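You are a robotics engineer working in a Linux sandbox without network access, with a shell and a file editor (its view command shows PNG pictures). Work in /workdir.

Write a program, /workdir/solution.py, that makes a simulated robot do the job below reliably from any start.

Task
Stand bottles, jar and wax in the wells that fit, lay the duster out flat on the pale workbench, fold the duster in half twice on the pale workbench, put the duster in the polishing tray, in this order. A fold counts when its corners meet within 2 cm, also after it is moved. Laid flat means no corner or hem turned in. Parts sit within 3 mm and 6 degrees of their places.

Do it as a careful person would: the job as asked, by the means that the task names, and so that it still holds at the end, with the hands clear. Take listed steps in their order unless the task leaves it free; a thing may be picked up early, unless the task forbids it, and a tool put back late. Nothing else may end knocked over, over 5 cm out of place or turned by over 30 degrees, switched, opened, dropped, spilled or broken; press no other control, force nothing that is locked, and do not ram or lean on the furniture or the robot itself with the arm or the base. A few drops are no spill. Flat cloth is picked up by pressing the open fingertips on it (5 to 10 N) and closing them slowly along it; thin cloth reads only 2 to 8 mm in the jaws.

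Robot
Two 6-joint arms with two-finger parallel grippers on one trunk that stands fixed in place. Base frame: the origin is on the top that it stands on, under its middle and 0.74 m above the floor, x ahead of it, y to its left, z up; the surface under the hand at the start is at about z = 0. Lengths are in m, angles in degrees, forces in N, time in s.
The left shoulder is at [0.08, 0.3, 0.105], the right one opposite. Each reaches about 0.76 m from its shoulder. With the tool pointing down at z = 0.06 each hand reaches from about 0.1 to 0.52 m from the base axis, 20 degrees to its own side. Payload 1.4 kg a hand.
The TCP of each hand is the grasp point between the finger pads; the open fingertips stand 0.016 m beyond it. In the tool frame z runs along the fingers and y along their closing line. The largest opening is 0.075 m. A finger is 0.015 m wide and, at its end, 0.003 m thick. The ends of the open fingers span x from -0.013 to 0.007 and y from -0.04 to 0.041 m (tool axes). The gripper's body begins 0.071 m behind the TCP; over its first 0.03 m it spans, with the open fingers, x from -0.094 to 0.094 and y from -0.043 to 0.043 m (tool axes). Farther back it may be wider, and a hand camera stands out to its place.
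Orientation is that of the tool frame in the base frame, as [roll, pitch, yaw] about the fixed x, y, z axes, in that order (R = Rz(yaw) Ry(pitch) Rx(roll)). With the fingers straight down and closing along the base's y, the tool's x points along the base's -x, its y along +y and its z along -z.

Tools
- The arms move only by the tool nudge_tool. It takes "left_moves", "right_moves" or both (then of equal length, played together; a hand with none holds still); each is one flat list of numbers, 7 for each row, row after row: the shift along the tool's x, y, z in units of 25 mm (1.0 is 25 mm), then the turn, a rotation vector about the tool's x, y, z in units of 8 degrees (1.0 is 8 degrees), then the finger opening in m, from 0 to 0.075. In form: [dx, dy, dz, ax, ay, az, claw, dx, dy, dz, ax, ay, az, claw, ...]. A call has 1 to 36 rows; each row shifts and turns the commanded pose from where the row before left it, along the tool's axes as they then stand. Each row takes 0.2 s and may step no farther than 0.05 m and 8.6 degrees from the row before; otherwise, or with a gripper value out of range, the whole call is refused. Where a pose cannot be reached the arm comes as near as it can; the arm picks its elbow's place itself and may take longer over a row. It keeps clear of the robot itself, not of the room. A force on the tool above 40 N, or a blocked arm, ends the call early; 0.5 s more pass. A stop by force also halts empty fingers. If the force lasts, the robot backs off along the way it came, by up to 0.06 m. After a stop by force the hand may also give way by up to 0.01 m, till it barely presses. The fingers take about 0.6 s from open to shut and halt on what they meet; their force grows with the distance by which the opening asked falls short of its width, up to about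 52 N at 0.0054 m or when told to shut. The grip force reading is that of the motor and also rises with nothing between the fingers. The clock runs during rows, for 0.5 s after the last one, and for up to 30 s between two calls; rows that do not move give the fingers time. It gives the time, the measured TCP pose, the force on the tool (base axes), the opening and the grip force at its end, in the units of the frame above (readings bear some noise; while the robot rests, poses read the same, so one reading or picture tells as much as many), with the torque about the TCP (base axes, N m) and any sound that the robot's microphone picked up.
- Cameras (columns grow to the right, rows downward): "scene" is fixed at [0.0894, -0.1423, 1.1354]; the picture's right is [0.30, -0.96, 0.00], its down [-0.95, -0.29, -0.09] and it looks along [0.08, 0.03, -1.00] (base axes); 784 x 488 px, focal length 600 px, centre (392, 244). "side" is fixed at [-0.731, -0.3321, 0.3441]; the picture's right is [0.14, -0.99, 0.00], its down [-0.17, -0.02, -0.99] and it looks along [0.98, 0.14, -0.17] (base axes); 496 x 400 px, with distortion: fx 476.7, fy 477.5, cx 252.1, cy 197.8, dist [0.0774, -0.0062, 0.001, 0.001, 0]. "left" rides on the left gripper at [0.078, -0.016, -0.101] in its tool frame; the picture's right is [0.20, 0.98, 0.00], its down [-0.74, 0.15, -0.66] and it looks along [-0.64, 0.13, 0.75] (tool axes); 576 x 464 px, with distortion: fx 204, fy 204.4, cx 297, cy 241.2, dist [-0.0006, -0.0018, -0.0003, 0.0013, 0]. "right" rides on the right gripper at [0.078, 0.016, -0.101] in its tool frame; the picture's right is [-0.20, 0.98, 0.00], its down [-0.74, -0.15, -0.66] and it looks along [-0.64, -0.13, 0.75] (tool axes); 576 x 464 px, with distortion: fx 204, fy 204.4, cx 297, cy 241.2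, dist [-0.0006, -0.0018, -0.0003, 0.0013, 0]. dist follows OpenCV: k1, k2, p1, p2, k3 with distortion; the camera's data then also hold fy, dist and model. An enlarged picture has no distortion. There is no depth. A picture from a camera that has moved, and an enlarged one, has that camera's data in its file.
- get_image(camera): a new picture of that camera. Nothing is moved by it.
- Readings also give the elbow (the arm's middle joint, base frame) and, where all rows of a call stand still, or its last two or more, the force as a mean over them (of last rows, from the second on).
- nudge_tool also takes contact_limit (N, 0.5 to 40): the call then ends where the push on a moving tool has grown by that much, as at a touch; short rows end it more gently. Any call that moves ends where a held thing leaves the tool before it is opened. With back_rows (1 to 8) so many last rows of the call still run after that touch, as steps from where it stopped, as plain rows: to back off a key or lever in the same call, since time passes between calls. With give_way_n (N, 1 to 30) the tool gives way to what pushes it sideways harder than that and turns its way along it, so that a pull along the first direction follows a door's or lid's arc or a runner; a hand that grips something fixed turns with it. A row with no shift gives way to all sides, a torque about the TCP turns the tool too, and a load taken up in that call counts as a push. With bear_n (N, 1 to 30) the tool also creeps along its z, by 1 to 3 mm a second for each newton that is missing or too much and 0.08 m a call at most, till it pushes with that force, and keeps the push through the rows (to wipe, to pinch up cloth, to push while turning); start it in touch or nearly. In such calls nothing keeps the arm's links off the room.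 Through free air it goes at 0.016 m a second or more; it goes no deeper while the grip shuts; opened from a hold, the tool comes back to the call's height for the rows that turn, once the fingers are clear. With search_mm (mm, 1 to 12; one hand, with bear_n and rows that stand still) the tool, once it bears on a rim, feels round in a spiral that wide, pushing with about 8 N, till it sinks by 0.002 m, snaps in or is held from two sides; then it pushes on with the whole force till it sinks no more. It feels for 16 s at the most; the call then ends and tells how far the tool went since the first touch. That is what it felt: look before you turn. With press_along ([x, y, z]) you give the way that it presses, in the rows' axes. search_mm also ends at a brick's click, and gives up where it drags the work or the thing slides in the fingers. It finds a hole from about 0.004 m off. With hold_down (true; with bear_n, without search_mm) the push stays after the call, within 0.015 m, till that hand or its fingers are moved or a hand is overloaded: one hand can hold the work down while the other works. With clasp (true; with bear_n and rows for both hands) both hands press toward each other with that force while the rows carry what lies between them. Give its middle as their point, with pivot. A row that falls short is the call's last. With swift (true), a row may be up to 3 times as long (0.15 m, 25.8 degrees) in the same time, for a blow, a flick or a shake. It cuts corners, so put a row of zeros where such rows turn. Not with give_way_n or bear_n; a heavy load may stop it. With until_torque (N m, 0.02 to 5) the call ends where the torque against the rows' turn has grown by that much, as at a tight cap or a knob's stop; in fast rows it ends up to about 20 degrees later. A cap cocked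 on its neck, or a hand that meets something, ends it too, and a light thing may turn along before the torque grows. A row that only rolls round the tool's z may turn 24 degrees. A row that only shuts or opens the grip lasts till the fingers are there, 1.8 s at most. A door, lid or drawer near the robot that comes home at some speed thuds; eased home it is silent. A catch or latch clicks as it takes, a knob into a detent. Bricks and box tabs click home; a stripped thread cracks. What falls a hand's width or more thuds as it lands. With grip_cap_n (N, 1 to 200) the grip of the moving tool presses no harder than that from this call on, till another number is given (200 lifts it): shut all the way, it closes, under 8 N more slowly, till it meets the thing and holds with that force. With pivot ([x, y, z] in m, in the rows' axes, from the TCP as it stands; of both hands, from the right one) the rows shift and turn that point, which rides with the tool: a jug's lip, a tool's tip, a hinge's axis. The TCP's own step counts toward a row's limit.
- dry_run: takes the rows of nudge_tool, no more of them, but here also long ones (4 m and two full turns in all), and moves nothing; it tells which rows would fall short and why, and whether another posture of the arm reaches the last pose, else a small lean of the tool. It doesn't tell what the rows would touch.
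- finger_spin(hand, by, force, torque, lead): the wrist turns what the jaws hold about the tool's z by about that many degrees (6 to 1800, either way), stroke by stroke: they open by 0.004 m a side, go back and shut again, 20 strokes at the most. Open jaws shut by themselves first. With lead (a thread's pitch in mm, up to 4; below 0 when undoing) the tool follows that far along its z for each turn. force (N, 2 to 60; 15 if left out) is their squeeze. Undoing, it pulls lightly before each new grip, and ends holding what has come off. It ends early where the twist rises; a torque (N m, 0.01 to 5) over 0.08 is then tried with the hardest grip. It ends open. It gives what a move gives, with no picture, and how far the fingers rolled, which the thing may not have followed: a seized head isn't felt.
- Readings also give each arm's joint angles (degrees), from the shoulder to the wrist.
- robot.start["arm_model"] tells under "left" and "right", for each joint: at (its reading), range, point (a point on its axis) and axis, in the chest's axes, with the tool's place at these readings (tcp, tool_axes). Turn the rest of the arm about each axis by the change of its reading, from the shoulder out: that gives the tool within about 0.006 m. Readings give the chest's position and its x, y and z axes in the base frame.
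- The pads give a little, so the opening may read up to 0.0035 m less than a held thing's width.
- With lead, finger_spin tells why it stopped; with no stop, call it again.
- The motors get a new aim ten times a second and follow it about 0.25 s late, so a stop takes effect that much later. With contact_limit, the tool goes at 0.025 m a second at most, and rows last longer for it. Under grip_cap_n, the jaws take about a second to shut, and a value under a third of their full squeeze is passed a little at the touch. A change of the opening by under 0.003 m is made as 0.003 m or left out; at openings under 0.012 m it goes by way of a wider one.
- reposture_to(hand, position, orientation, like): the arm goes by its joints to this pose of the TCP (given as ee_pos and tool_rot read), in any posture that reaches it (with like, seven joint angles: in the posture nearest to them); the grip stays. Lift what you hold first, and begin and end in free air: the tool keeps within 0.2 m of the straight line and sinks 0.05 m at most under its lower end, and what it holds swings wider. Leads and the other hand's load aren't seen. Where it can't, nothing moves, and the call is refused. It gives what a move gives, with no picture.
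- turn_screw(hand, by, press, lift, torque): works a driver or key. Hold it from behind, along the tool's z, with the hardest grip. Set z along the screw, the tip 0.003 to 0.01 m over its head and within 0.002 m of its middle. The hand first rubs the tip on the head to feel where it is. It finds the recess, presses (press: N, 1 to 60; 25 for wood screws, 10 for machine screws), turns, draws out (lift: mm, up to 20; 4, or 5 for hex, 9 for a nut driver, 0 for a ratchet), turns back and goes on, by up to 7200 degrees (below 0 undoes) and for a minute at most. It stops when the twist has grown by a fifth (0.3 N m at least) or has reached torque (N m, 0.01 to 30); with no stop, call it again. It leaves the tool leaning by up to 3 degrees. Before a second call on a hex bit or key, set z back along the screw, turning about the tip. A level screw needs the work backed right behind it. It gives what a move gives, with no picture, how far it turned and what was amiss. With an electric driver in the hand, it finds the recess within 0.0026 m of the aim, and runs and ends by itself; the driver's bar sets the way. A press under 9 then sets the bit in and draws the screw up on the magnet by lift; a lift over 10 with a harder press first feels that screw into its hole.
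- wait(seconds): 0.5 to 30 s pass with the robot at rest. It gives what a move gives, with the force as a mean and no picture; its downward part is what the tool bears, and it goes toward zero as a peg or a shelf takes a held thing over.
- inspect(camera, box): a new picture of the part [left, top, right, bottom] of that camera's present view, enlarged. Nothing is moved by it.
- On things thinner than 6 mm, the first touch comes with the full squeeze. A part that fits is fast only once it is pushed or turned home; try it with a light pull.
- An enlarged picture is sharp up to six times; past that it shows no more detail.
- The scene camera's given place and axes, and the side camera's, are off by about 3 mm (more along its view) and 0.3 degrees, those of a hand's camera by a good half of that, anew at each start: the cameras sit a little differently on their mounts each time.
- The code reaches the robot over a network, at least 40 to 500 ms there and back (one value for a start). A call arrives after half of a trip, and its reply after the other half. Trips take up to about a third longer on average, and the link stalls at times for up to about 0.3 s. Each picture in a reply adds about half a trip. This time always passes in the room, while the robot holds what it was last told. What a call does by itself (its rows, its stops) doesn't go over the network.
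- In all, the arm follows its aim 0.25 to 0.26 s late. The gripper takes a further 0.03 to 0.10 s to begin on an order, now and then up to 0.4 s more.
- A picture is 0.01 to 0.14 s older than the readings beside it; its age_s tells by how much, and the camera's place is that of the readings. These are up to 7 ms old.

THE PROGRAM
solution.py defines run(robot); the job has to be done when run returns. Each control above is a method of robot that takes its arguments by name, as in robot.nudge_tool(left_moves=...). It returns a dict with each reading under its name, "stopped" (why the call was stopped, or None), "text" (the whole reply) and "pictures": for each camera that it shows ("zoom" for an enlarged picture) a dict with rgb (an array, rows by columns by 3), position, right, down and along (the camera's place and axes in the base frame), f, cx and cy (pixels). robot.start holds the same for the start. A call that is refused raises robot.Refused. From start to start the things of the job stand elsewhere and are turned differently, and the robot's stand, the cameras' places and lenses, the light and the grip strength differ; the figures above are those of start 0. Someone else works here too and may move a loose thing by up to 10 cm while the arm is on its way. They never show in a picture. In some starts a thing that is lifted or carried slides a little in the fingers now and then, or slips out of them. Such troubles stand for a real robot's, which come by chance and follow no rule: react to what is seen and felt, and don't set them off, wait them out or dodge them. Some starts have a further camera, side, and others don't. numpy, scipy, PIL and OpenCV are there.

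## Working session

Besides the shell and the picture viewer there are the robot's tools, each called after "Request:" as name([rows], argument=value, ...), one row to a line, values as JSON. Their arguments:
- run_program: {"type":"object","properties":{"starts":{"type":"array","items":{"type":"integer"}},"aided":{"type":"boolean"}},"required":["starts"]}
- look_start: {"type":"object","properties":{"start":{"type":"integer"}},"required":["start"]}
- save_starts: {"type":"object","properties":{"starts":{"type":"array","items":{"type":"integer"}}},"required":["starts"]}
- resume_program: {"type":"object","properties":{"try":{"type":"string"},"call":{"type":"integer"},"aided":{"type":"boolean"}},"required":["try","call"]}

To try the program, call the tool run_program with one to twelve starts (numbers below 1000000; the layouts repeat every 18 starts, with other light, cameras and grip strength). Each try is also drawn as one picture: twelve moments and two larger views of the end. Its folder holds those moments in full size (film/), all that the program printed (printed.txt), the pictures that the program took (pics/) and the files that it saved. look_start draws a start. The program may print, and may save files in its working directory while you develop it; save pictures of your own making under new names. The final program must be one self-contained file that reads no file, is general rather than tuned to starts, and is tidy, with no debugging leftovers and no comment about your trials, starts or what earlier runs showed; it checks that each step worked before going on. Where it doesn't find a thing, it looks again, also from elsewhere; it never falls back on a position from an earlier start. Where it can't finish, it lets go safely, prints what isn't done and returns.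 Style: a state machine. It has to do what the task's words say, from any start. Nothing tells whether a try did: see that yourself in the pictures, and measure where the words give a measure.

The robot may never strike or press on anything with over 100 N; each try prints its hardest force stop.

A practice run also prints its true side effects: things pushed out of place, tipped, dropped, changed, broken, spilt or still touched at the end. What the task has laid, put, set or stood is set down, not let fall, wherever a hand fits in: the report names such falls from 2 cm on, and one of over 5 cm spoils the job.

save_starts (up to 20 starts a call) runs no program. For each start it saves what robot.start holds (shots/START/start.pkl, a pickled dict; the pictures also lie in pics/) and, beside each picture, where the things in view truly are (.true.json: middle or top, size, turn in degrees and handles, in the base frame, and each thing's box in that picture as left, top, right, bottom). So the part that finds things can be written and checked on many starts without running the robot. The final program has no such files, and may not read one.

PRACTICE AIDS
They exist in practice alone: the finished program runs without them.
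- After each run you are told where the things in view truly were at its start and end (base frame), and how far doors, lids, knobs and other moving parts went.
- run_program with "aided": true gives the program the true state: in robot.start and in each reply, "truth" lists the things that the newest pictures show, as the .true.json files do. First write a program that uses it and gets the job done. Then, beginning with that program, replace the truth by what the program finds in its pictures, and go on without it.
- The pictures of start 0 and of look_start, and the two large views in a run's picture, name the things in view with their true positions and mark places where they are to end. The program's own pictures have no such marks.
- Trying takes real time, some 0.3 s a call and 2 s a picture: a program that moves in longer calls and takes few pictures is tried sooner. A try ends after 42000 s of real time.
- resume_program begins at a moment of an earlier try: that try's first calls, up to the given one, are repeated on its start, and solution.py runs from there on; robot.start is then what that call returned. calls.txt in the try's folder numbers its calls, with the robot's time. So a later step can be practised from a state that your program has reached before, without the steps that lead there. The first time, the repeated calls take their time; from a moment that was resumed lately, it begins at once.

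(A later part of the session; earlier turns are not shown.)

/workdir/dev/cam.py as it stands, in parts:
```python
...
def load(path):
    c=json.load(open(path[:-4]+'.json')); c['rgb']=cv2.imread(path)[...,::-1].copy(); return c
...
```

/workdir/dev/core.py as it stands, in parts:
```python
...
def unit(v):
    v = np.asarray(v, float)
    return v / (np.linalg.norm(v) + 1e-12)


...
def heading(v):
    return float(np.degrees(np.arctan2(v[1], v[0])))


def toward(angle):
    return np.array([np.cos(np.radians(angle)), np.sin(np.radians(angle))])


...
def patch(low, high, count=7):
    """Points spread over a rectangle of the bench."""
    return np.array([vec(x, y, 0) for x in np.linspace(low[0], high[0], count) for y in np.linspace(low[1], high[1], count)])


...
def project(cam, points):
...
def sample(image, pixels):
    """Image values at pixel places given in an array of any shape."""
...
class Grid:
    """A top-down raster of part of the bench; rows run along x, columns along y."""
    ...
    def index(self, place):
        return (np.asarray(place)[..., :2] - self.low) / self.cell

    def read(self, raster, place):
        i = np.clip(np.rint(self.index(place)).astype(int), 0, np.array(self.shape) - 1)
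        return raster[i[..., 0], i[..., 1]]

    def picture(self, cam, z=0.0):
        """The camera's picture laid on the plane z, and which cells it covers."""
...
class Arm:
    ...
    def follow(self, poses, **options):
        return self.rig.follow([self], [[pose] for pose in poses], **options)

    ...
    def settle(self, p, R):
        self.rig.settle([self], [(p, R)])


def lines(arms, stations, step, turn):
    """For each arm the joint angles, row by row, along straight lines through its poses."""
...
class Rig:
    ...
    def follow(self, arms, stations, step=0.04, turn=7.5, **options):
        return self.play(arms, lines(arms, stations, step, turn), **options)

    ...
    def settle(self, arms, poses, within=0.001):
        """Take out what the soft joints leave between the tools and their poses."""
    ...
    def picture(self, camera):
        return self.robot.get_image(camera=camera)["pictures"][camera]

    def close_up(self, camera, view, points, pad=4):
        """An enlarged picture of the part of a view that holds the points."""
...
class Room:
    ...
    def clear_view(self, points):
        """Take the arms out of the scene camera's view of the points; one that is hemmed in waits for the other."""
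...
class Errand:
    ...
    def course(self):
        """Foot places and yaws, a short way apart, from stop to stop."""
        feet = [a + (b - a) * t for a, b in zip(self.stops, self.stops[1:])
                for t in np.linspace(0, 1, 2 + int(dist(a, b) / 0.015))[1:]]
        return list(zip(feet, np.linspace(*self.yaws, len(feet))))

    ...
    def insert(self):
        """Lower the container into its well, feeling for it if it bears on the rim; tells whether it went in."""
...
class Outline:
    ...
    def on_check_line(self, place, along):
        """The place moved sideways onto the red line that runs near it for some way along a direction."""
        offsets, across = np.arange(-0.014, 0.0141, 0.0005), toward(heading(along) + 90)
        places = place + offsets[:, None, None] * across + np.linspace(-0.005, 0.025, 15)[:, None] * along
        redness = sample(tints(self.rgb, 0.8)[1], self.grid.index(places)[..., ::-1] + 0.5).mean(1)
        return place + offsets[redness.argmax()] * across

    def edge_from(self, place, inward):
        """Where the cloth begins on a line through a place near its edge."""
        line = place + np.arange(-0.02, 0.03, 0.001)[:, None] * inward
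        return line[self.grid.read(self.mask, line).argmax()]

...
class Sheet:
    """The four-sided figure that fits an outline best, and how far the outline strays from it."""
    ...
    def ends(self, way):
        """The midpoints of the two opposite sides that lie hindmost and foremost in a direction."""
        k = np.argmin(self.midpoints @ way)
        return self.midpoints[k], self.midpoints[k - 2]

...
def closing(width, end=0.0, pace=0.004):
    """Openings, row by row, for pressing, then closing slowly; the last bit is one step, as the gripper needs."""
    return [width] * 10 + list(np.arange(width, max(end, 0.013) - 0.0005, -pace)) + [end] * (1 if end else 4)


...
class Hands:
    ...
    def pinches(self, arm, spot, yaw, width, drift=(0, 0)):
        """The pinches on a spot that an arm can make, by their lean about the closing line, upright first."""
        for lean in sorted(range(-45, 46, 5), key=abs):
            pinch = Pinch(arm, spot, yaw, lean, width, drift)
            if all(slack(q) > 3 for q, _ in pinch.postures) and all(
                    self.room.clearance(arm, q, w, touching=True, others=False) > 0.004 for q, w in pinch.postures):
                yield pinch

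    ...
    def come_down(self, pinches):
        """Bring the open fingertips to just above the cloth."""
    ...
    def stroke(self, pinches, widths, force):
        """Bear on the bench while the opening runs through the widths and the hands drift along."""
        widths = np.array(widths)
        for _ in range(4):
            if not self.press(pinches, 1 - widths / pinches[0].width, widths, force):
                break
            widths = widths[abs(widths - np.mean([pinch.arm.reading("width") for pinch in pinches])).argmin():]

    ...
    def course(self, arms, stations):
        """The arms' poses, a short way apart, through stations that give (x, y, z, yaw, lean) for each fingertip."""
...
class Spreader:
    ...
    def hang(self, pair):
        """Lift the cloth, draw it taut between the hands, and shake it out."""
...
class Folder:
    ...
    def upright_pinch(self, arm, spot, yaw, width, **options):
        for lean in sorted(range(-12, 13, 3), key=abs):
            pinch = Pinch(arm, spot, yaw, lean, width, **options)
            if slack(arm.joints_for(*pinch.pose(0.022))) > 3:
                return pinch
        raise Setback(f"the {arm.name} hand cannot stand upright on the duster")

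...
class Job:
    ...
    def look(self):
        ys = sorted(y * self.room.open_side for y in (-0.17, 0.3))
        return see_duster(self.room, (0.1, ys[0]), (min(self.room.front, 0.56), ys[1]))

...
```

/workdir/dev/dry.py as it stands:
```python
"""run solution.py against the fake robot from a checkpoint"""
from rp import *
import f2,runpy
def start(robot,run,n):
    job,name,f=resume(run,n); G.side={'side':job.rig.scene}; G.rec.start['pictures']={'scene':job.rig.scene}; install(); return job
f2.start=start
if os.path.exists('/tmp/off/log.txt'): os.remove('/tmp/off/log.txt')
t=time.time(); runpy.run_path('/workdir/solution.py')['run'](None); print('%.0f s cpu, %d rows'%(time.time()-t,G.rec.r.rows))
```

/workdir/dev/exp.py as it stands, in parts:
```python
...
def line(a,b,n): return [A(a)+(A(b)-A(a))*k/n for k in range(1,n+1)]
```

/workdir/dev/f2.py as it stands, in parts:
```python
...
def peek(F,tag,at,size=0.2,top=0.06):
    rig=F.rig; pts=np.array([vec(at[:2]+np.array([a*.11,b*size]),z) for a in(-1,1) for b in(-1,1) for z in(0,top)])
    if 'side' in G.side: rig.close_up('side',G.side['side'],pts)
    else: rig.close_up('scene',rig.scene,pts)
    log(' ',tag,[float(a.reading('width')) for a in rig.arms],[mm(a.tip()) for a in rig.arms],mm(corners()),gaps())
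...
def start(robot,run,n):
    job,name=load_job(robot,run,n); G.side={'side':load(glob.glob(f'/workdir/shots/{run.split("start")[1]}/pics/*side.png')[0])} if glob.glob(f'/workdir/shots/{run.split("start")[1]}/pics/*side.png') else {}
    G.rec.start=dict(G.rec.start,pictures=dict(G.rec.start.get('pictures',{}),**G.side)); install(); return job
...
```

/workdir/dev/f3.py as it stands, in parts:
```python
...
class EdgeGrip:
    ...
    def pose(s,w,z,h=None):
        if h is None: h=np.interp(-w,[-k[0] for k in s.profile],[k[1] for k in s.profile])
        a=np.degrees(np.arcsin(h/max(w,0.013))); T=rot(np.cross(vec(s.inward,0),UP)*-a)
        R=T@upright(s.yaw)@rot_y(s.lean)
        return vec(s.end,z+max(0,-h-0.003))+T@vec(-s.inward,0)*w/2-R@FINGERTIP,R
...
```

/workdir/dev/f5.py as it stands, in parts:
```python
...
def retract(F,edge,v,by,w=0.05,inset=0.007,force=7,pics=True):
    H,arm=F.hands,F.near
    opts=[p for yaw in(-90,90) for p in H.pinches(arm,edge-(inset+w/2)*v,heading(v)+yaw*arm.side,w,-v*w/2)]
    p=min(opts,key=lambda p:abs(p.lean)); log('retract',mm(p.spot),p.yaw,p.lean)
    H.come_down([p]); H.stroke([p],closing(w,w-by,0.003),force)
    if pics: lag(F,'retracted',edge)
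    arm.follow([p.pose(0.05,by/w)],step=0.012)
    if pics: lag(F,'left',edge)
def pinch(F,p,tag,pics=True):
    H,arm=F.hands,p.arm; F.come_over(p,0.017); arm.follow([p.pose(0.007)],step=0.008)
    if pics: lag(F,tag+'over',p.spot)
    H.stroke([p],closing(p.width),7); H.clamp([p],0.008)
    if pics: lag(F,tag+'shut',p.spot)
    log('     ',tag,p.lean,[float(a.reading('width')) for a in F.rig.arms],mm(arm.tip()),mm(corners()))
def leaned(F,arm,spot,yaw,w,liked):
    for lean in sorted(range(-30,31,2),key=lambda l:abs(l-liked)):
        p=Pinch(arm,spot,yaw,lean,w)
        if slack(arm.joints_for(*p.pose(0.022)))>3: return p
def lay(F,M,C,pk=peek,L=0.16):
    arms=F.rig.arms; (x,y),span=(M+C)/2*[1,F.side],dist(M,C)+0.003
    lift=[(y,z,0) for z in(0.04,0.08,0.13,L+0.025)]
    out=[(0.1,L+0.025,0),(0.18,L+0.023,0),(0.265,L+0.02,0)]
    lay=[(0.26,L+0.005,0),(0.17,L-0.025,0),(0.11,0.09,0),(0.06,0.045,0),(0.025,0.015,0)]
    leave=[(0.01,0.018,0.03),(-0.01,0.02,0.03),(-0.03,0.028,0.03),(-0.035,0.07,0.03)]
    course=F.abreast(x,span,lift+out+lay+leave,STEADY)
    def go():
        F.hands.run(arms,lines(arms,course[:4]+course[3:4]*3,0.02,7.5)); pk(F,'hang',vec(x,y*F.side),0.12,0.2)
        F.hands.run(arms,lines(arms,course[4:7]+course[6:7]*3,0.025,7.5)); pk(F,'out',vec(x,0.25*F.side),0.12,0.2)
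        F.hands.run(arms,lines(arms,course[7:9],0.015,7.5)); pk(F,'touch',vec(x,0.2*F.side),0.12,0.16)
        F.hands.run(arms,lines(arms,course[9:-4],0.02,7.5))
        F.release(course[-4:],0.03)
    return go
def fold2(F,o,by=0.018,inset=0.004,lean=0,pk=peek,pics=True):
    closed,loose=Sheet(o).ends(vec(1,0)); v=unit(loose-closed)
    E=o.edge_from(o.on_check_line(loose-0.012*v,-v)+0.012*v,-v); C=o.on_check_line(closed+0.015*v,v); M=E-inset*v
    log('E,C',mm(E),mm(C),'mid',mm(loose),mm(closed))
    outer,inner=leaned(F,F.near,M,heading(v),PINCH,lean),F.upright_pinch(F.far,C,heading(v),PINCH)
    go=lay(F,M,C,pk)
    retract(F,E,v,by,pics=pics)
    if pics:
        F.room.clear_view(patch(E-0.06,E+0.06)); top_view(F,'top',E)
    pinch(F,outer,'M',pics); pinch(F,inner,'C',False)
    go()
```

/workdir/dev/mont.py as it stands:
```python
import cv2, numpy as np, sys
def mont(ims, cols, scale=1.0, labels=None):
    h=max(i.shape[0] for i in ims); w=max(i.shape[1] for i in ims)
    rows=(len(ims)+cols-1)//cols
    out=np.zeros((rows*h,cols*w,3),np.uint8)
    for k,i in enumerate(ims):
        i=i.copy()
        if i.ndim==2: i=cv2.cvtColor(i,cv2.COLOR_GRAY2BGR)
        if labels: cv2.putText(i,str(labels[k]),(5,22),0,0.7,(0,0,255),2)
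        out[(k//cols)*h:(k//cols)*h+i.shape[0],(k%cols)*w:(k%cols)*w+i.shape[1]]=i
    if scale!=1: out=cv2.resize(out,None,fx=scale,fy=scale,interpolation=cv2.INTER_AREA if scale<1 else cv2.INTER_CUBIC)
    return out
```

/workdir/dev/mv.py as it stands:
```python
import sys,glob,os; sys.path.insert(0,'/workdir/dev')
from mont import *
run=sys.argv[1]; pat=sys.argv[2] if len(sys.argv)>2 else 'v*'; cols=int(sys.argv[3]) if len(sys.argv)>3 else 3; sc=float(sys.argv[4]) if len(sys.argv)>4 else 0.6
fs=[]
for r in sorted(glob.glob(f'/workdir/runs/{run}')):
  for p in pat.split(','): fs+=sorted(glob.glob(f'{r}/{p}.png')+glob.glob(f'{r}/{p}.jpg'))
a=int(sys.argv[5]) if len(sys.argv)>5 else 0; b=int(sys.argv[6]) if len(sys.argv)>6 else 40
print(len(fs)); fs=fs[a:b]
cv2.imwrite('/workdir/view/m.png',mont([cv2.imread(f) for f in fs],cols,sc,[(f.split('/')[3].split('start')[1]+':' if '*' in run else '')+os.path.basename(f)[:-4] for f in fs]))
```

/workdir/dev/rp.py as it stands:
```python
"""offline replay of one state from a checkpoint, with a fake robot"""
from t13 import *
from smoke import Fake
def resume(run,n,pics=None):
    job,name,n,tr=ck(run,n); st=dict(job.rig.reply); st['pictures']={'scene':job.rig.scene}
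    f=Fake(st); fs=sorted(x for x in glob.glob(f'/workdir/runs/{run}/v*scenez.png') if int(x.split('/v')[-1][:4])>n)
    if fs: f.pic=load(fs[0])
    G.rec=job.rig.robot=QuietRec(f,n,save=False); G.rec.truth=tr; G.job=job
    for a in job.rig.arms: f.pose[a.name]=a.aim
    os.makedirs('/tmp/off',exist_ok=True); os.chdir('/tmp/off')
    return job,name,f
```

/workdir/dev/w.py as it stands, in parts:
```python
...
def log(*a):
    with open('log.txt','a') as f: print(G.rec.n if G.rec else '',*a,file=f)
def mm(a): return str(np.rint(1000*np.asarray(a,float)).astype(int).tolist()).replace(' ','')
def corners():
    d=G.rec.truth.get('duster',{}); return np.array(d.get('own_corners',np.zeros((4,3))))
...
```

```bash
cd /workdir; cut -c1-220 runs/099_start9/log.txt; python3 dev/mv.py 099_start9 'v*side*,v034*scene*,o*' 4 0.55
```

```text
333 see [[374,205,1],[373,-152,1],[374,-155,4],[374,199,6]] 0.51 top 0.006 share 0.50 [176,356,176,355] stray 4 whole 1 [357, 360, 7, 4, 351, 354]
333 E,C [379,23] [219,25] mid [379,26] [204,26]
333 retract [347,23] -89.99025923428461 0
341     retracted w 0.031 z 1 len [356,350] d [-1,7] [-3,1]
343     left w 0.0314 z 44 len [356,352] d [0,6] [-2,2]
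352     Mover w 0.0502 z 8 len [356,352] d [0,6] [-2,2]
356     Mshut w 0.0022 z 4 len [312,304] d [2,9] [-2,1]
356       M 0 [0.0022, 0.0198] [372,23,4] [[400,179,1],[390,-133,1],[392,-134,4],[398,170,5]]
367       C 0 [0.0019, 0.0016] [219,24,2] [[387,172,1],[376,-132,1],[377,-131,5],[385,163,5]]
369   hang [0.0019, 0.0016] ['[374,25,186]', '[218,24,180]'] [[377,25,24],[379,25,25],[385,10,30],[371,50,36]] [2, 18, 28, 16, 28, 42]
371   out [0.0019, 0.0016] ['[375,266,179]', '[216,263,173]'] [[380,282,19],[380,279,20],[388,263,23],[374,289,31]] [3, 20, 15, 18, 16, 30]
373   touch [0.0019, 0.0016] ['[375,170,136]', '[218,170,126]'] [[387,234,1],[385,221,2],[390,210,1],[380,227,5]] [13, 24, 10, 12, 8, 20]
375   laid [0.0019, 0.0016] ['[374,26,19]', '[219,25,10]'] [[382,183,1],[382,172,1],[388,162,1],[376,173,6]] [11, 21, 12, 11, 7, 17]
377   released [0.0298, 0.0298] ['[374,-34,72]', '[219,-36,64]'] [[381,183,1],[382,172,1],[388,162,1],[376,173,7]] [11, 22, 12, 11, 8, 17]
380 see [[381,183,1],[382,172,1],[388,162,1],[376,173,7]] 0.26 top 0.024 share 0.25 [167,176,183,176] stray 11 whole 1 [11, 22, 12, 11, 8, 17]
12
```

View /workdir/view/m.png

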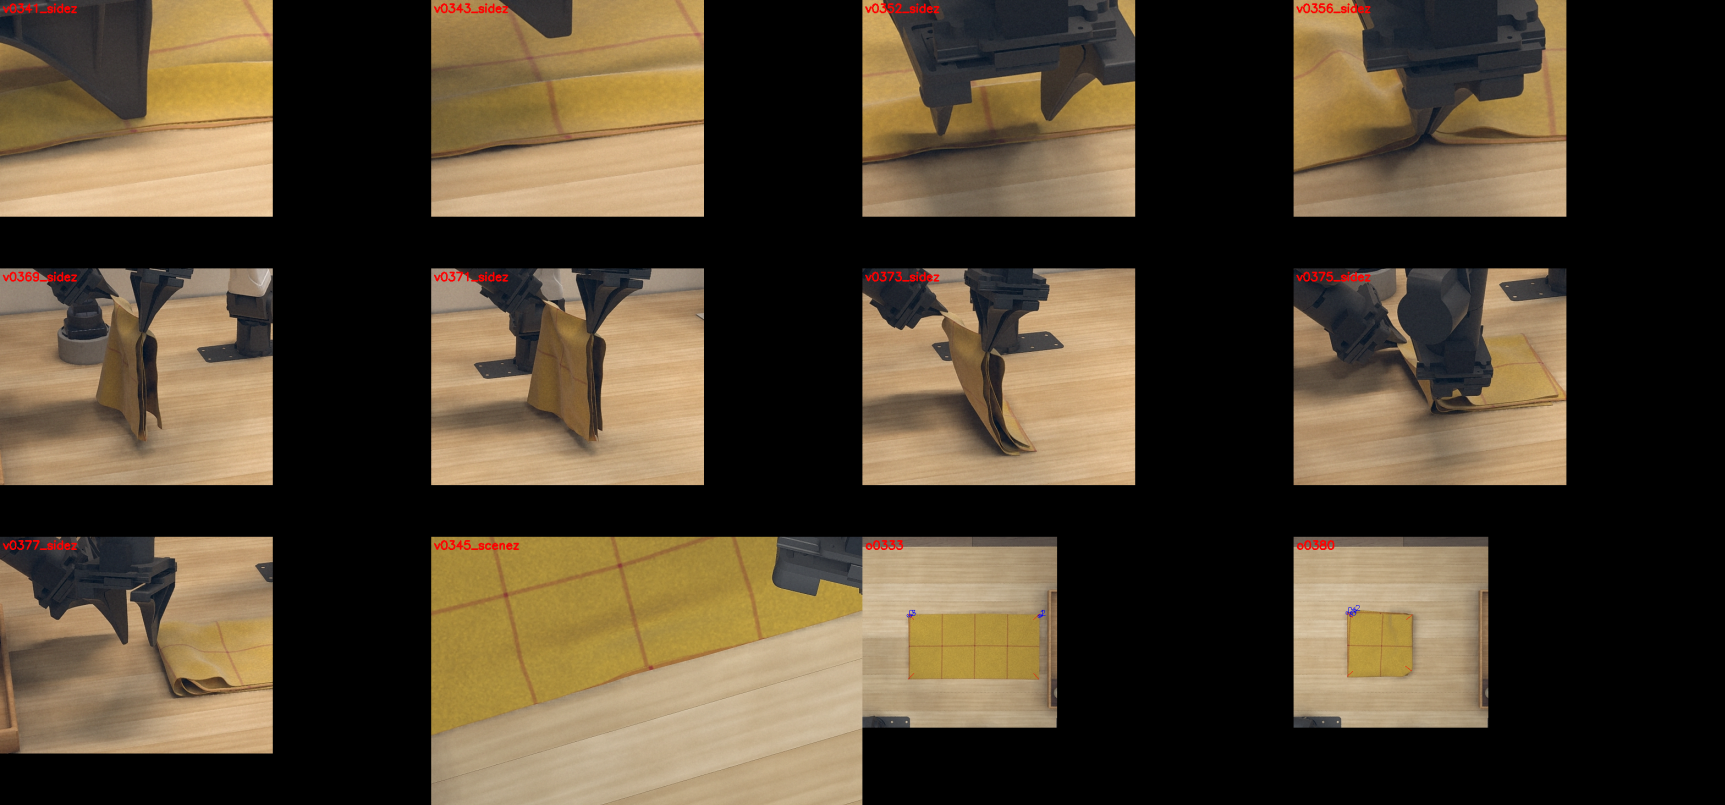

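```bash
cd /workdir && python3 dev/mv.py 099_start9 'v0341*,v0343*,v0352*,v0356*,v0369*,v0377*' 3 1.15
```

```text
6
```

View /workdir/view/m.png

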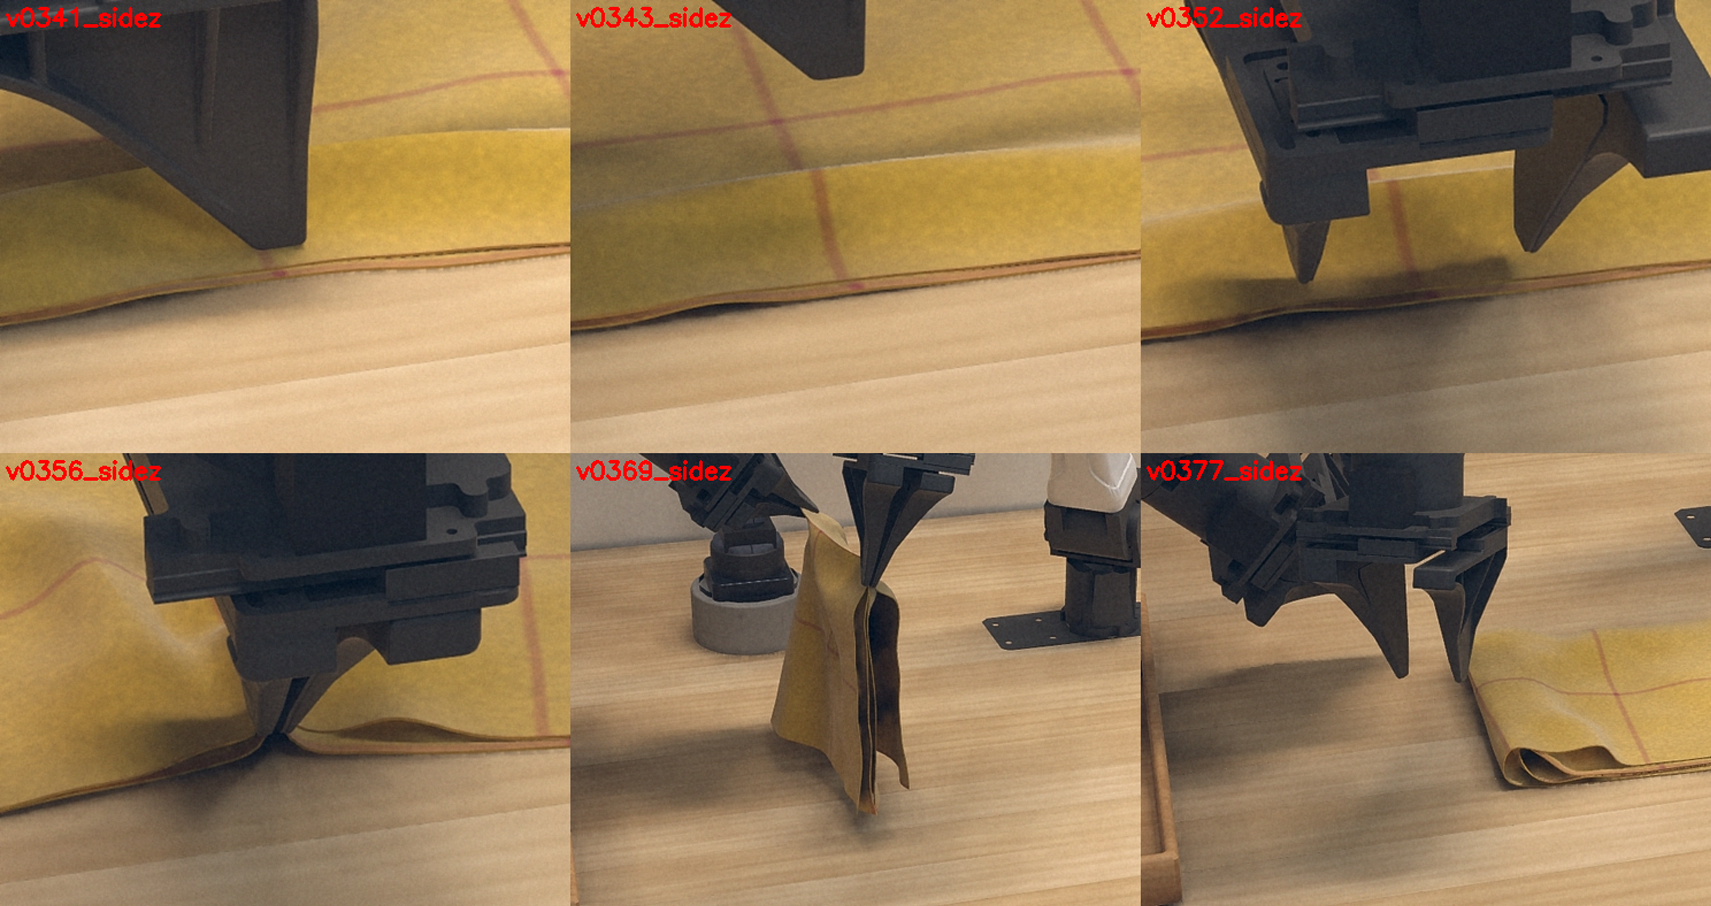

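```bash
cd /workdir && cat > /tmp/a.py <<'E'
from f2 import *
c=load('/workdir/runs/099_start9/v0345_scenez.png')
g=Grid((0.31,-0.07),(0.41,0.11),0.0002); im,_=g.picture(c,0.002); im=im[::-1,::-1,::-1].copy()
def uv(q): i=g.index(q); return (int(g.shape[1]-1-i[1]),int(g.shape[0]-1-i[0]))
for x in (0.36,0.37,0.38): cv2.line(im,uv(vec(x,-0.07)),uv(vec(x,-0.05)),(255,0,0),1); cv2.putText(im,str(x),uv(vec(x,-0.04)),0,0.4,(255,0,0),1)
for y in (-0.002,0.048): cv2.line(im,uv(vec(0.365,y)),uv(vec(0.385,y)),(0,0,0),2)
cv2.imwrite('/workdir/view/m.png',im)
E
dev/py /tmp/a.py
```

```text
(no output)
```

View /workdir/view/m.png

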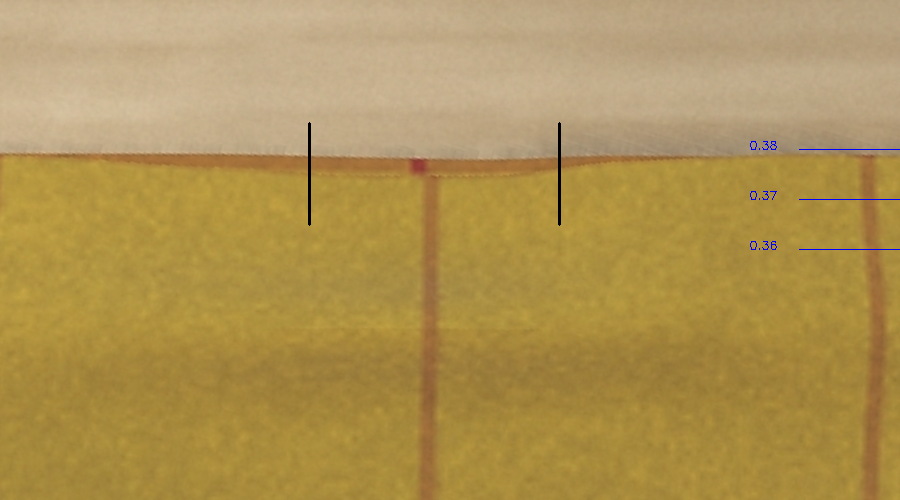

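```bash
cd /workdir && cat > /tmp/a.py <<'E'
from f2 import *
ims=[]
for f,box in(('v0371_sidez',(150,80,380,350)),('v0373_sidez',(150,80,400,370)),('v0375_sidez',(200,130,496,330))):
    im=cv2.imread(f'/workdir/runs/099_start9/{f}.png')[box[1]:box[3],box[0]:box[2]]; ims.append(cv2.resize(im,(500,int(500*im.shape[0]/im.shape[1])),interpolation=cv2.INTER_CUBIC))
c=load(sorted(glob.glob('/workdir/runs/099_start9/v038*scenez.png'))[-1])
g=Grid((0.18,-0.02),(0.42,0.22),0.0004); im,_=g.picture(c,0.004); ims.append(im[::-1,::-1,::-1].copy())
H=max(i.shape[0] for i in ims); cv2.imwrite('/workdir/view/m.png',np.hstack([np.pad(i,((0,H-i.shape[0]),(0,0),(0,0))) for i in ims]))
E
dev/py /tmp/a.py
```

```text
(no output)
```

View /workdir/view/m.png

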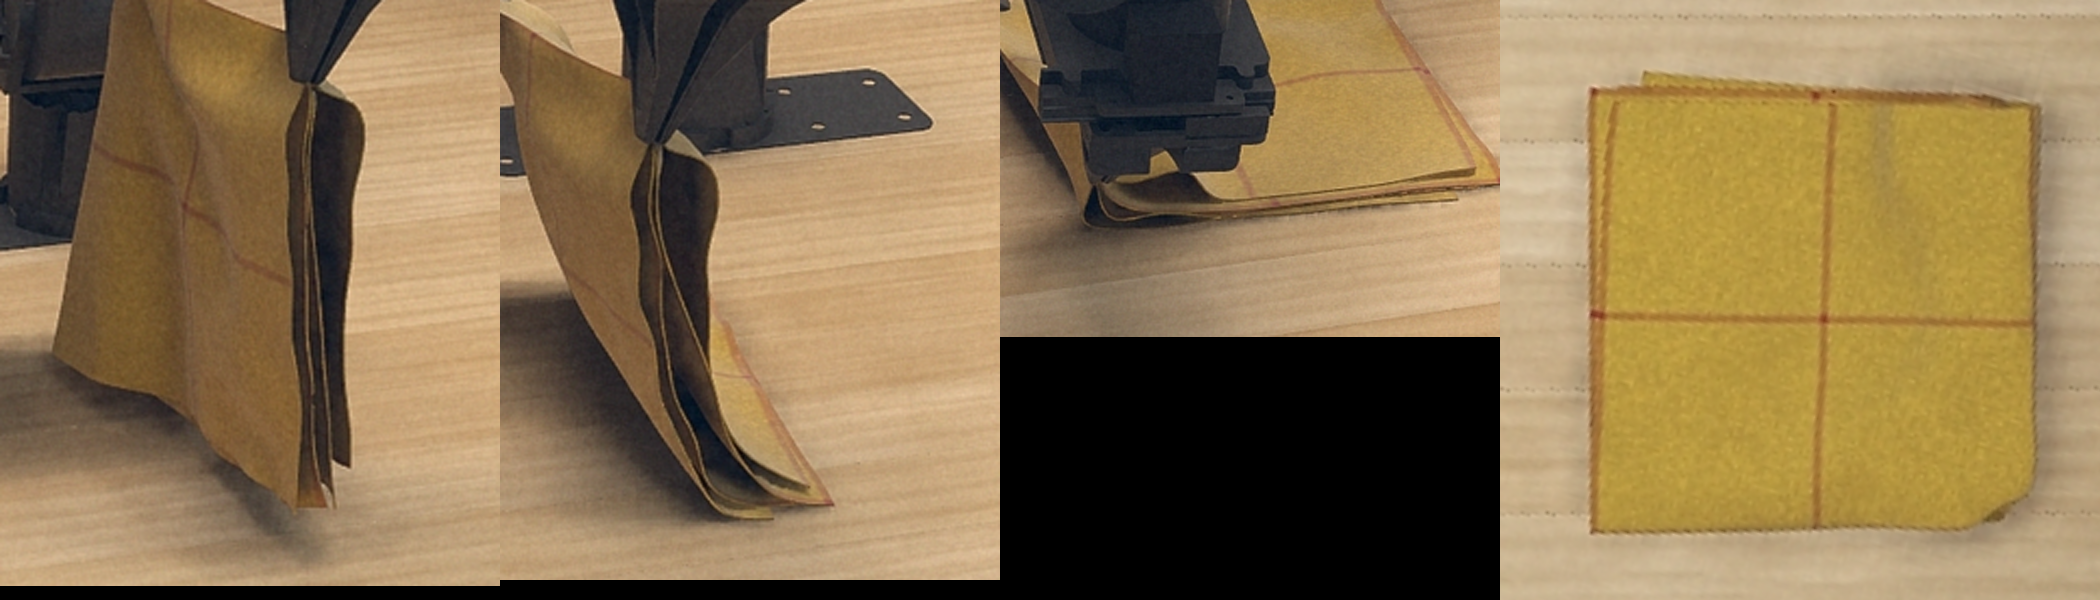

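```bash
cd /workdir
python3 - <<'E'
import re
s=open('/workdir/dev/f5.py').read()
s=s.replace("def lay(F,M,C,pk=peek,L=0.16):","def lay(F,M,C,pk=peek,L=0.16,path=None):")
s=s.replace("    leave=[(0.01,0.018","    if path: lay=[(y,z,0) for y,z in path]\n    leave=[(0.01,0.018")
s=s.replace("def fold2(F,o,by=0.018,inset=0.004,lean=0,pk=peek,pics=True):","def fold2(F,o,by=0.018,inset=0.004,lean=0,pk=peek,pics=True,path=None,cin=0.015):")
s=s.replace("closed+0.015*v","closed+cin*v").replace("go=lay(F,M,C,pk)","go=lay(F,M,C,pk,path=path)")
s=s.replace("    retract(F,E,v,by,pics=pics)\n    if pics:","    if by: retract(F,E,v,by,pics=pics)\n    if pics and by:")
s=s.replace("pk(F,'out',vec(x,0.25*F.side),0.12,0.2)","F.rig.settle(arms,course[6],0.002); pk(F,'out',vec(x,0.25*F.side),0.12,0.2)")
s=s.replace("F.hands.run(arms,lines(arms,course[7:9],0.015,7.5)); pk(F,'touch',vec(x,0.2*F.side),0.12,0.16)","F.hands.run(arms,lines(arms,course[7:8],0.015,7.5)); pk(F,'tips',vec(x,0.22*F.side),0.12,0.16)\n        F.hands.run(arms,lines(arms,course[8:9],0.015,7.5)); pk(F,'touch',vec(x,0.2*F.side),0.12,0.16)")
open('/workdir/dev/f5.py','w').write(s)
E
cat > solution.py <<'E'
import sys; sys.path.insert(0,'/workdir/dev')
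import f2
from f5 import *
def run(robot):
    job=f2.start(robot,'085_start9',330); F=job.folder
    fold2(F,job.look(),by=0,cin=0.009,path=[(0.22,0.153),(0.16,0.135),(0.10,0.095),(0.055,0.045),(0.025,0.015)])
    job.look()
E
dev/py dev/dry.py; tail -3 /tmp/off/log.txt | cut -c1-200
```

```text
6 s cpu, 293 rows
358   laid [0.0019, 0.0019] ['[377,25,15]', '[211,25,15]'] [[374,205,1],[373,-152,1],[374,-155,4],[374,199,6]] [357, 360, 7, 4, 351, 354]
360   released [np.float64(0.03), np.float64(0.03)] ['[377,-35,70]', '[211,-35,70]'] [[374,205,1],[373,-152,1],[374,-155,4],[374,199,6]] [357, 360, 7, 4, 351, 354]
363 see [[374,205,1],[373,-152,1],[374,-155,4],[374,199,6]] 0.51 top 0.006 share 0.50 [353,176,356,176] stray 4 whole 1 [357, 360, 7, 4, 351, 354]
```

Request:
resume_program(try="085_start9", call=330, aided=true)

```text
start 9: the program ran to its end; ended at 704 s after 41 calls; force stops 0; side effects: none; picture: runs/100_start9/film.png
truly, at the start (base frame, m): polishing tray middle [0.243, -0.012, 0.014], turned 29.0 degrees; shellac bottle middle [0.284, 0.028, 0.054], turned 29.0 degrees; oil bottle middle [0.244, -0.119, 0.046], turned 29.0 degrees; pumice jar middle [0.323, -0.065, 0.034], turned 29.0 degrees; wax stick middle [0.201, -0.029, 0.044], turned 29.0 degrees; duster middle [0.294, 0.571, 0.017], its own corners [[0.241, 0.458, 0.001], [0.215, 0.587, 0.001], [0.411, 0.645, 0.001], [0.406, 0.59, 0.001]], 27% lying open; pale workbench top [0.16, 0.345, 0.0], turned -90.0 degrees; polishing tray top [0.26, -0.043, 0.006], turned 29.0 degrees
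truly, at the end (base frame, m): polishing tray middle [0.279, -0.295, 0.014], turned 90.0 degrees; shellac bottle middle [0.162, -0.38, 0.054], turned 61.0 degrees; oil bottle middle [0.162, -0.325, 0.046], turned 78.0 degrees; pumice jar middle [0.162, -0.265, 0.034], turned 86.0 degrees; wax stick middle [0.162, -0.205, 0.044], turned 97.0 degrees; duster middle [0.253, 0.116, 0.01], its own corners [[0.252, 0.228, 0.021], [0.189, 0.133, 0.001], [0.393, 0.155, 0.001], [0.371, 0.178, 0.002]], 32% lying open; pale workbench top [0.16, 0.345, 0.0], turned -90.0 degrees; polishing tray top [0.315, -0.295, 0.006], turned 90.0 degrees
```

```bash
cd /workdir; cut -c1-220 runs/100_start9/log.txt; python3 dev/mv.py 100_start9 'v*side*,o*' 4 0.8
```

```text
333 see [[374,205,1],[373,-152,1],[374,-155,4],[374,199,6]] 0.51 top 0.006 share 0.50 [176,356,176,354] stray 5 whole 1 [357, 360, 7, 4, 351, 354]
333 E,C [379,23] [212,25] mid [379,26] [204,25]
340     Mover w 0.0499 z 9 len [357,354] d [0,6] [-1,3]
344     Mshut w 0.0019 z 3 len [344,308] d [-7,19] [-16,-17]
344       M 0 [0.0019, 0.0198] [375,24,3] [[380,197,1],[376,-147,1],[392,-130,4],[387,178,3]]
355       C 0 [0.0019, 0.0016] [213,25,2] [[362,199,1],[364,-149,1],[381,-131,4],[378,173,2]]
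357   hang [0.0019, 0.0016] ['[375,25,187]', '[212,24,178]'] [[312,67,2],[180,-36,1],[386,4,36],[370,38,29]] [167, 102, 70, 212, 205, 38]
360   out [0.0019, 0.0016] ['[376,265,180]', '[211,265,179]'] [[257,247,5],[188,161,1],[388,239,31],[369,269,23]] [110, 133, 115, 216, 211, 36]
362   tips [0.0019, 0.0016] ['[374,219,153]', '[211,220,150]'] [[257,248,1],[185,161,1],[386,212,3],[363,237,2]] [112, 133, 106, 207, 193, 33]
364   touch [0.0019, 0.0016] ['[373,159,135]', '[211,160,133]'] [[256,248,1],[185,161,1],[389,191,1],[365,229,1]] [112, 144, 110, 206, 192, 44]
366   laid [0.0019, 0.0016] ['[372,26,15]', '[210,24,15]'] [[250,227,23],[189,133,1],[393,155,1],[371,178,2]] [114, 161, 132, 205, 187, 31]
368   released [0.0301, 0.0298] ['[371,-34,68]', '[211,-35,70]'] [[252,228,21],[189,133,1],[393,155,1],[371,178,2]] [115, 160, 130, 205, 187, 31]
371 see [[252,228,21],[189,133,1],[393,155,1],[371,178,2]] 0.32 top 0.042 share 0.31 [161,259,264,191] stray 87 whole 1 [115, 160, 130, 205, 187, 31]
10
```

View /workdir/view/m.png

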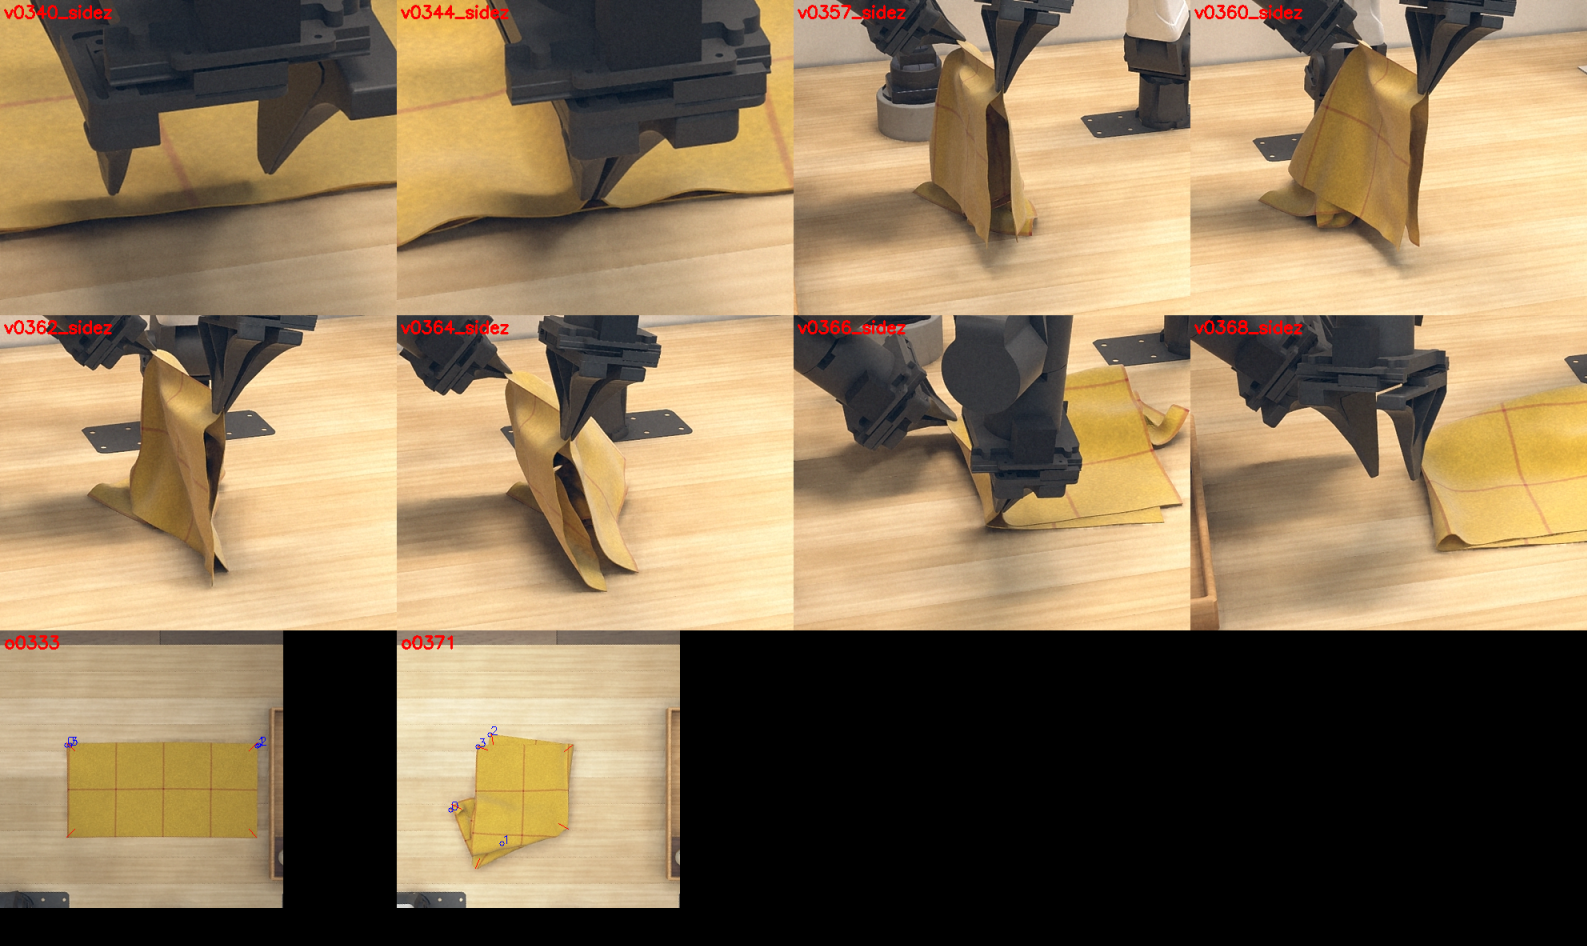

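```bash
cd /workdir
cat >> dev/f5.py <<'E'
def exposure(F,E,v,tag=''):
    rig=F.rig; F.room.clear_view(patch(E-0.1*v-0.035,E+0.035))
    u=toward(heading(v)+90); pts=np.array([vec(E+a*v+b*u,0) for a in(-0.19,0.02) for b in(-0.06,0.06)])
    cam=rig.close_up('scene',rig.scene,pts); s=np.arange(-0.12,0.02,0.0005); out=[]
    for side in(-1,1):
        P=E+s[:,None,None]*v+side*np.linspace(0.015,0.035,11)[:,None]*u
        rgb=sample(cam['rgb'],project(cam,np.dstack([P,np.full(P.shape[:2],0.003)]))).astype(float).mean(1)
        lg=np.log(rgb+4); yellow=(lg[:,0]+lg[:,1])/2-lg[:,2]; red=lg[:,0]-lg[:,1]
        mid=(np.median(yellow[:150])+np.median(yellow[-15:]))/2; edge=s[np.flatnonzero(yellow>mid)[-1]]
        line=s[red[:130].argmax()]; out.append((edge,edge-line-SIDE/4))
    log('   exposure',tag,mm(np.array(out)*10),mm(corners()[:,:2])); return np.mean(out,0)
def retract2(F,E,v,by,at,w=0.05,force=7):
    H,arm=F.hands,F.near
    p=min([p for yaw in(-90,90) for p in H.pinches(arm,E-at*v,heading(v)+yaw*arm.side,w,-v*w/2)],key=lambda p:abs(p.lean))
    H.come_down([p]); H.stroke([p],closing(w,w-by,0.003),force); peek(F,'stroked',p.spot,0.06,0.03)
    arm.follow([p.pose(0.05,by/w)],step=0.012)
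def fold3(F,o,strokes,cin=0.005,over=0.005,path=None,stretch=0.008,pk=peek):
    closed,loose=Sheet(o).ends(vec(1,0)); v=unit(loose-closed)
    E=o.edge_from(o.on_check_line(loose-0.012*v,-v)+0.012*v,-v); C=o.on_check_line(closed+cin*v,v)
    edge,e=exposure(F,E,v,'first')
    for by,at in strokes:
        retract2(F,E,v,by,at); edge,e=exposure(F,E,v,str((by,at)))
        if e>0.003: break
    M=E+(edge-over)*v
    outer,inner=leaned(F,F.near,M,heading(v),PINCH,0),F.upright_pinch(F.far,C,heading(v),PINCH)
    go=lay(F,M+stretch/2*v,C-stretch/2*v,pk,path=path)
    pinch(F,outer,'M'); pinch(F,inner,'C',False); go()
E
cat > solution.py <<'E'
import sys; sys.path.insert(0,'/workdir/dev')
import f2
from f5 import *
def run(robot):
    job=f2.start(robot,'085_start9',330); F=job.folder
    fold3(F,job.look(),[(0.014,0.12),(0.02,0.12),(0.026,0.12)],path=[(0.22,0.153),(0.16,0.135),(0.10,0.095),(0.055,0.045),(0.025,0.015)])
    job.look()
E
dev/py dev/dry.py; grep expos /tmp/off/log.txt | cut -c1-200
```

```text
9 s cpu, 430 rows
334    exposure first [[5,-20],[5,-20]] [[374,205],[373,-152],[374,-155],[374,199]]
343    exposure (0.014, 0.12) [[5,-20],[5,-20]] [[374,205],[373,-152],[374,-155],[374,199]]
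351    exposure (0.02, 0.12) [[5,-20],[5,-20]] [[374,205],[373,-152],[374,-155],[374,199]]
359    exposure (0.026, 0.12) [[5,-20],[5,-20]] [[374,205],[373,-152],[374,-155],[374,199]]
```

Request:
resume_program(try="085_start9", call=330, aided=true)

```text
start 9: the program ran to its end; ended at 741 s after 64 calls; force stops 0; side effects: none; picture: runs/101_start9/film.png
truly, at the start (base frame, m): polishing tray middle [0.243, -0.012, 0.014], turned 29.0 degrees; shellac bottle middle [0.284, 0.028, 0.054], turned 29.0 degrees; oil bottle middle [0.244, -0.119, 0.046], turned 29.0 degrees; pumice jar middle [0.323, -0.065, 0.034], turned 29.0 degrees; wax stick middle [0.201, -0.029, 0.044], turned 29.0 degrees; duster middle [0.294, 0.571, 0.017], its own corners [[0.241, 0.458, 0.001], [0.215, 0.587, 0.001], [0.411, 0.645, 0.001], [0.406, 0.59, 0.001]], 27% lying open; pale workbench top [0.16, 0.345, 0.0], turned -90.0 degrees; polishing tray top [0.26, -0.043, 0.006], turned 29.0 degrees
truly, at the end (base frame, m): polishing tray middle [0.279, -0.295, 0.014], turned 90.0 degrees; shellac bottle middle [0.162, -0.38, 0.054], turned 61.0 degrees; oil bottle middle [0.162, -0.325, 0.046], turned 78.0 degrees; pumice jar middle [0.162, -0.265, 0.034], turned 86.0 degrees; wax stick middle [0.162, -0.205, 0.044], turned 97.0 degrees; duster middle [0.263, 0.103, 0.006], its own corners [[0.272, 0.224, 0.007], [0.28, 0.165, 0.001], [0.372, 0.166, 0.001], [0.366, 0.172, 0.002]], 30% lying open; pale workbench top [0.16, 0.345, 0.0], turned -90.0 degrees; polishing tray top [0.315, -0.295, 0.006], turned 90.0 degrees; yellow lead middle [0.476, 0.78, 0.003]
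```

```bash
cd /workdir; cut -c1-220 runs/101_start9/log.txt; python3 dev/mv.py 101_start9 'v*side*,o*' 4 0.8
```

```text
333 see [[374,205,1],[373,-152,1],[374,-155,4],[374,199,6]] 0.51 top 0.006 share 0.50 [176,356,176,355] stray 4 whole 1 [357, 360, 7, 4, 351, 354]
334    exposure first [[10,-15],[5,-20]] [[374,205],[373,-152],[374,-155],[374,199]]
342   stroked [0.0358, 0.0198] ['[255,22,0]', '[297,-299,203]'] [[374,203,1],[372,-149,1],[373,-149,4],[374,196,6]] [352, 352, 8, 3, 345, 345]
345    exposure (0.014, 0.12) [[-55,-15],[-45,-15]] [[374,203],[372,-150],[373,-150],[374,196]]
352   stroked [0.0294, 0.0198] ['[252,25,1]', '[297,-299,203]'] [[374,203,1],[371,-148,1],[370,-142,5],[373,190,5]] [351, 345, 13, 7, 338, 332]
355    exposure (0.02, 0.12) [[-60,80],[-55,70]] [[374,203],[370,-149],[370,-143],[373,191]]
362     Mover w 0.0506 z 7 len [352,334] d [1,12] [0,-6]
366     Mshut w 0.0016 z 4 len [344,308] d [-3,25] [-3,-11]
366       M 0 [0.0016, 0.0198] [367,23,4] [[377,198,1],[372,-146,1],[375,-135,5],[380,173,4]]
377       C 0 [0.0016, 0.0022] [208,24,1] [[355,200,1],[357,-146,1],[363,-132,6],[365,171,4]]
379   hang [0.0016, 0.0022] ['[372,26,186]', '[206,23,178]'] [[286,65,1],[308,-6,1],[370,14,26],[357,44,26]] [74, 101, 78, 69, 74, 32]
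382   out [0.0016, 0.0022] ['[373,264,180]', '[203,264,180]'] [[292,239,1],[286,194,1],[365,234,22],[352,285,21]] [45, 76, 78, 91, 114, 52]
384   tips [0.0016, 0.0022] ['[373,218,153]', '[204,220,151]'] [[293,233,1],[289,187,1],[363,218,1],[356,249,1]] [46, 71, 65, 80, 91, 31]
386   touch [0.0016, 0.0022] ['[372,159,136]', '[203,160,132]'] [[294,231,1],[286,183,1],[367,197,1],[364,219,1]] [48, 80, 71, 82, 85, 22]
388   laid [0.0016, 0.0022] ['[372,25,16]', '[204,26,15]'] [[272,224,7],[280,165,1],[372,166,1],[366,172,2]] [59, 115, 107, 92, 86, 8]
390   released [0.0294, 0.0301] ['[373,-35,69]', '[201,-34,68]'] [[272,224,7],[280,165,1],[372,166,1],[366,172,2]] [59, 115, 107, 92, 86, 8]
394 see [[272,224,7],[280,165,1],[372,166,1],[366,172,2]] 0.3 top 0.024 share 0.28 [166,243,217,179] stray 75 whole 1 [59, 115, 107, 92, 86, 8]
12
```

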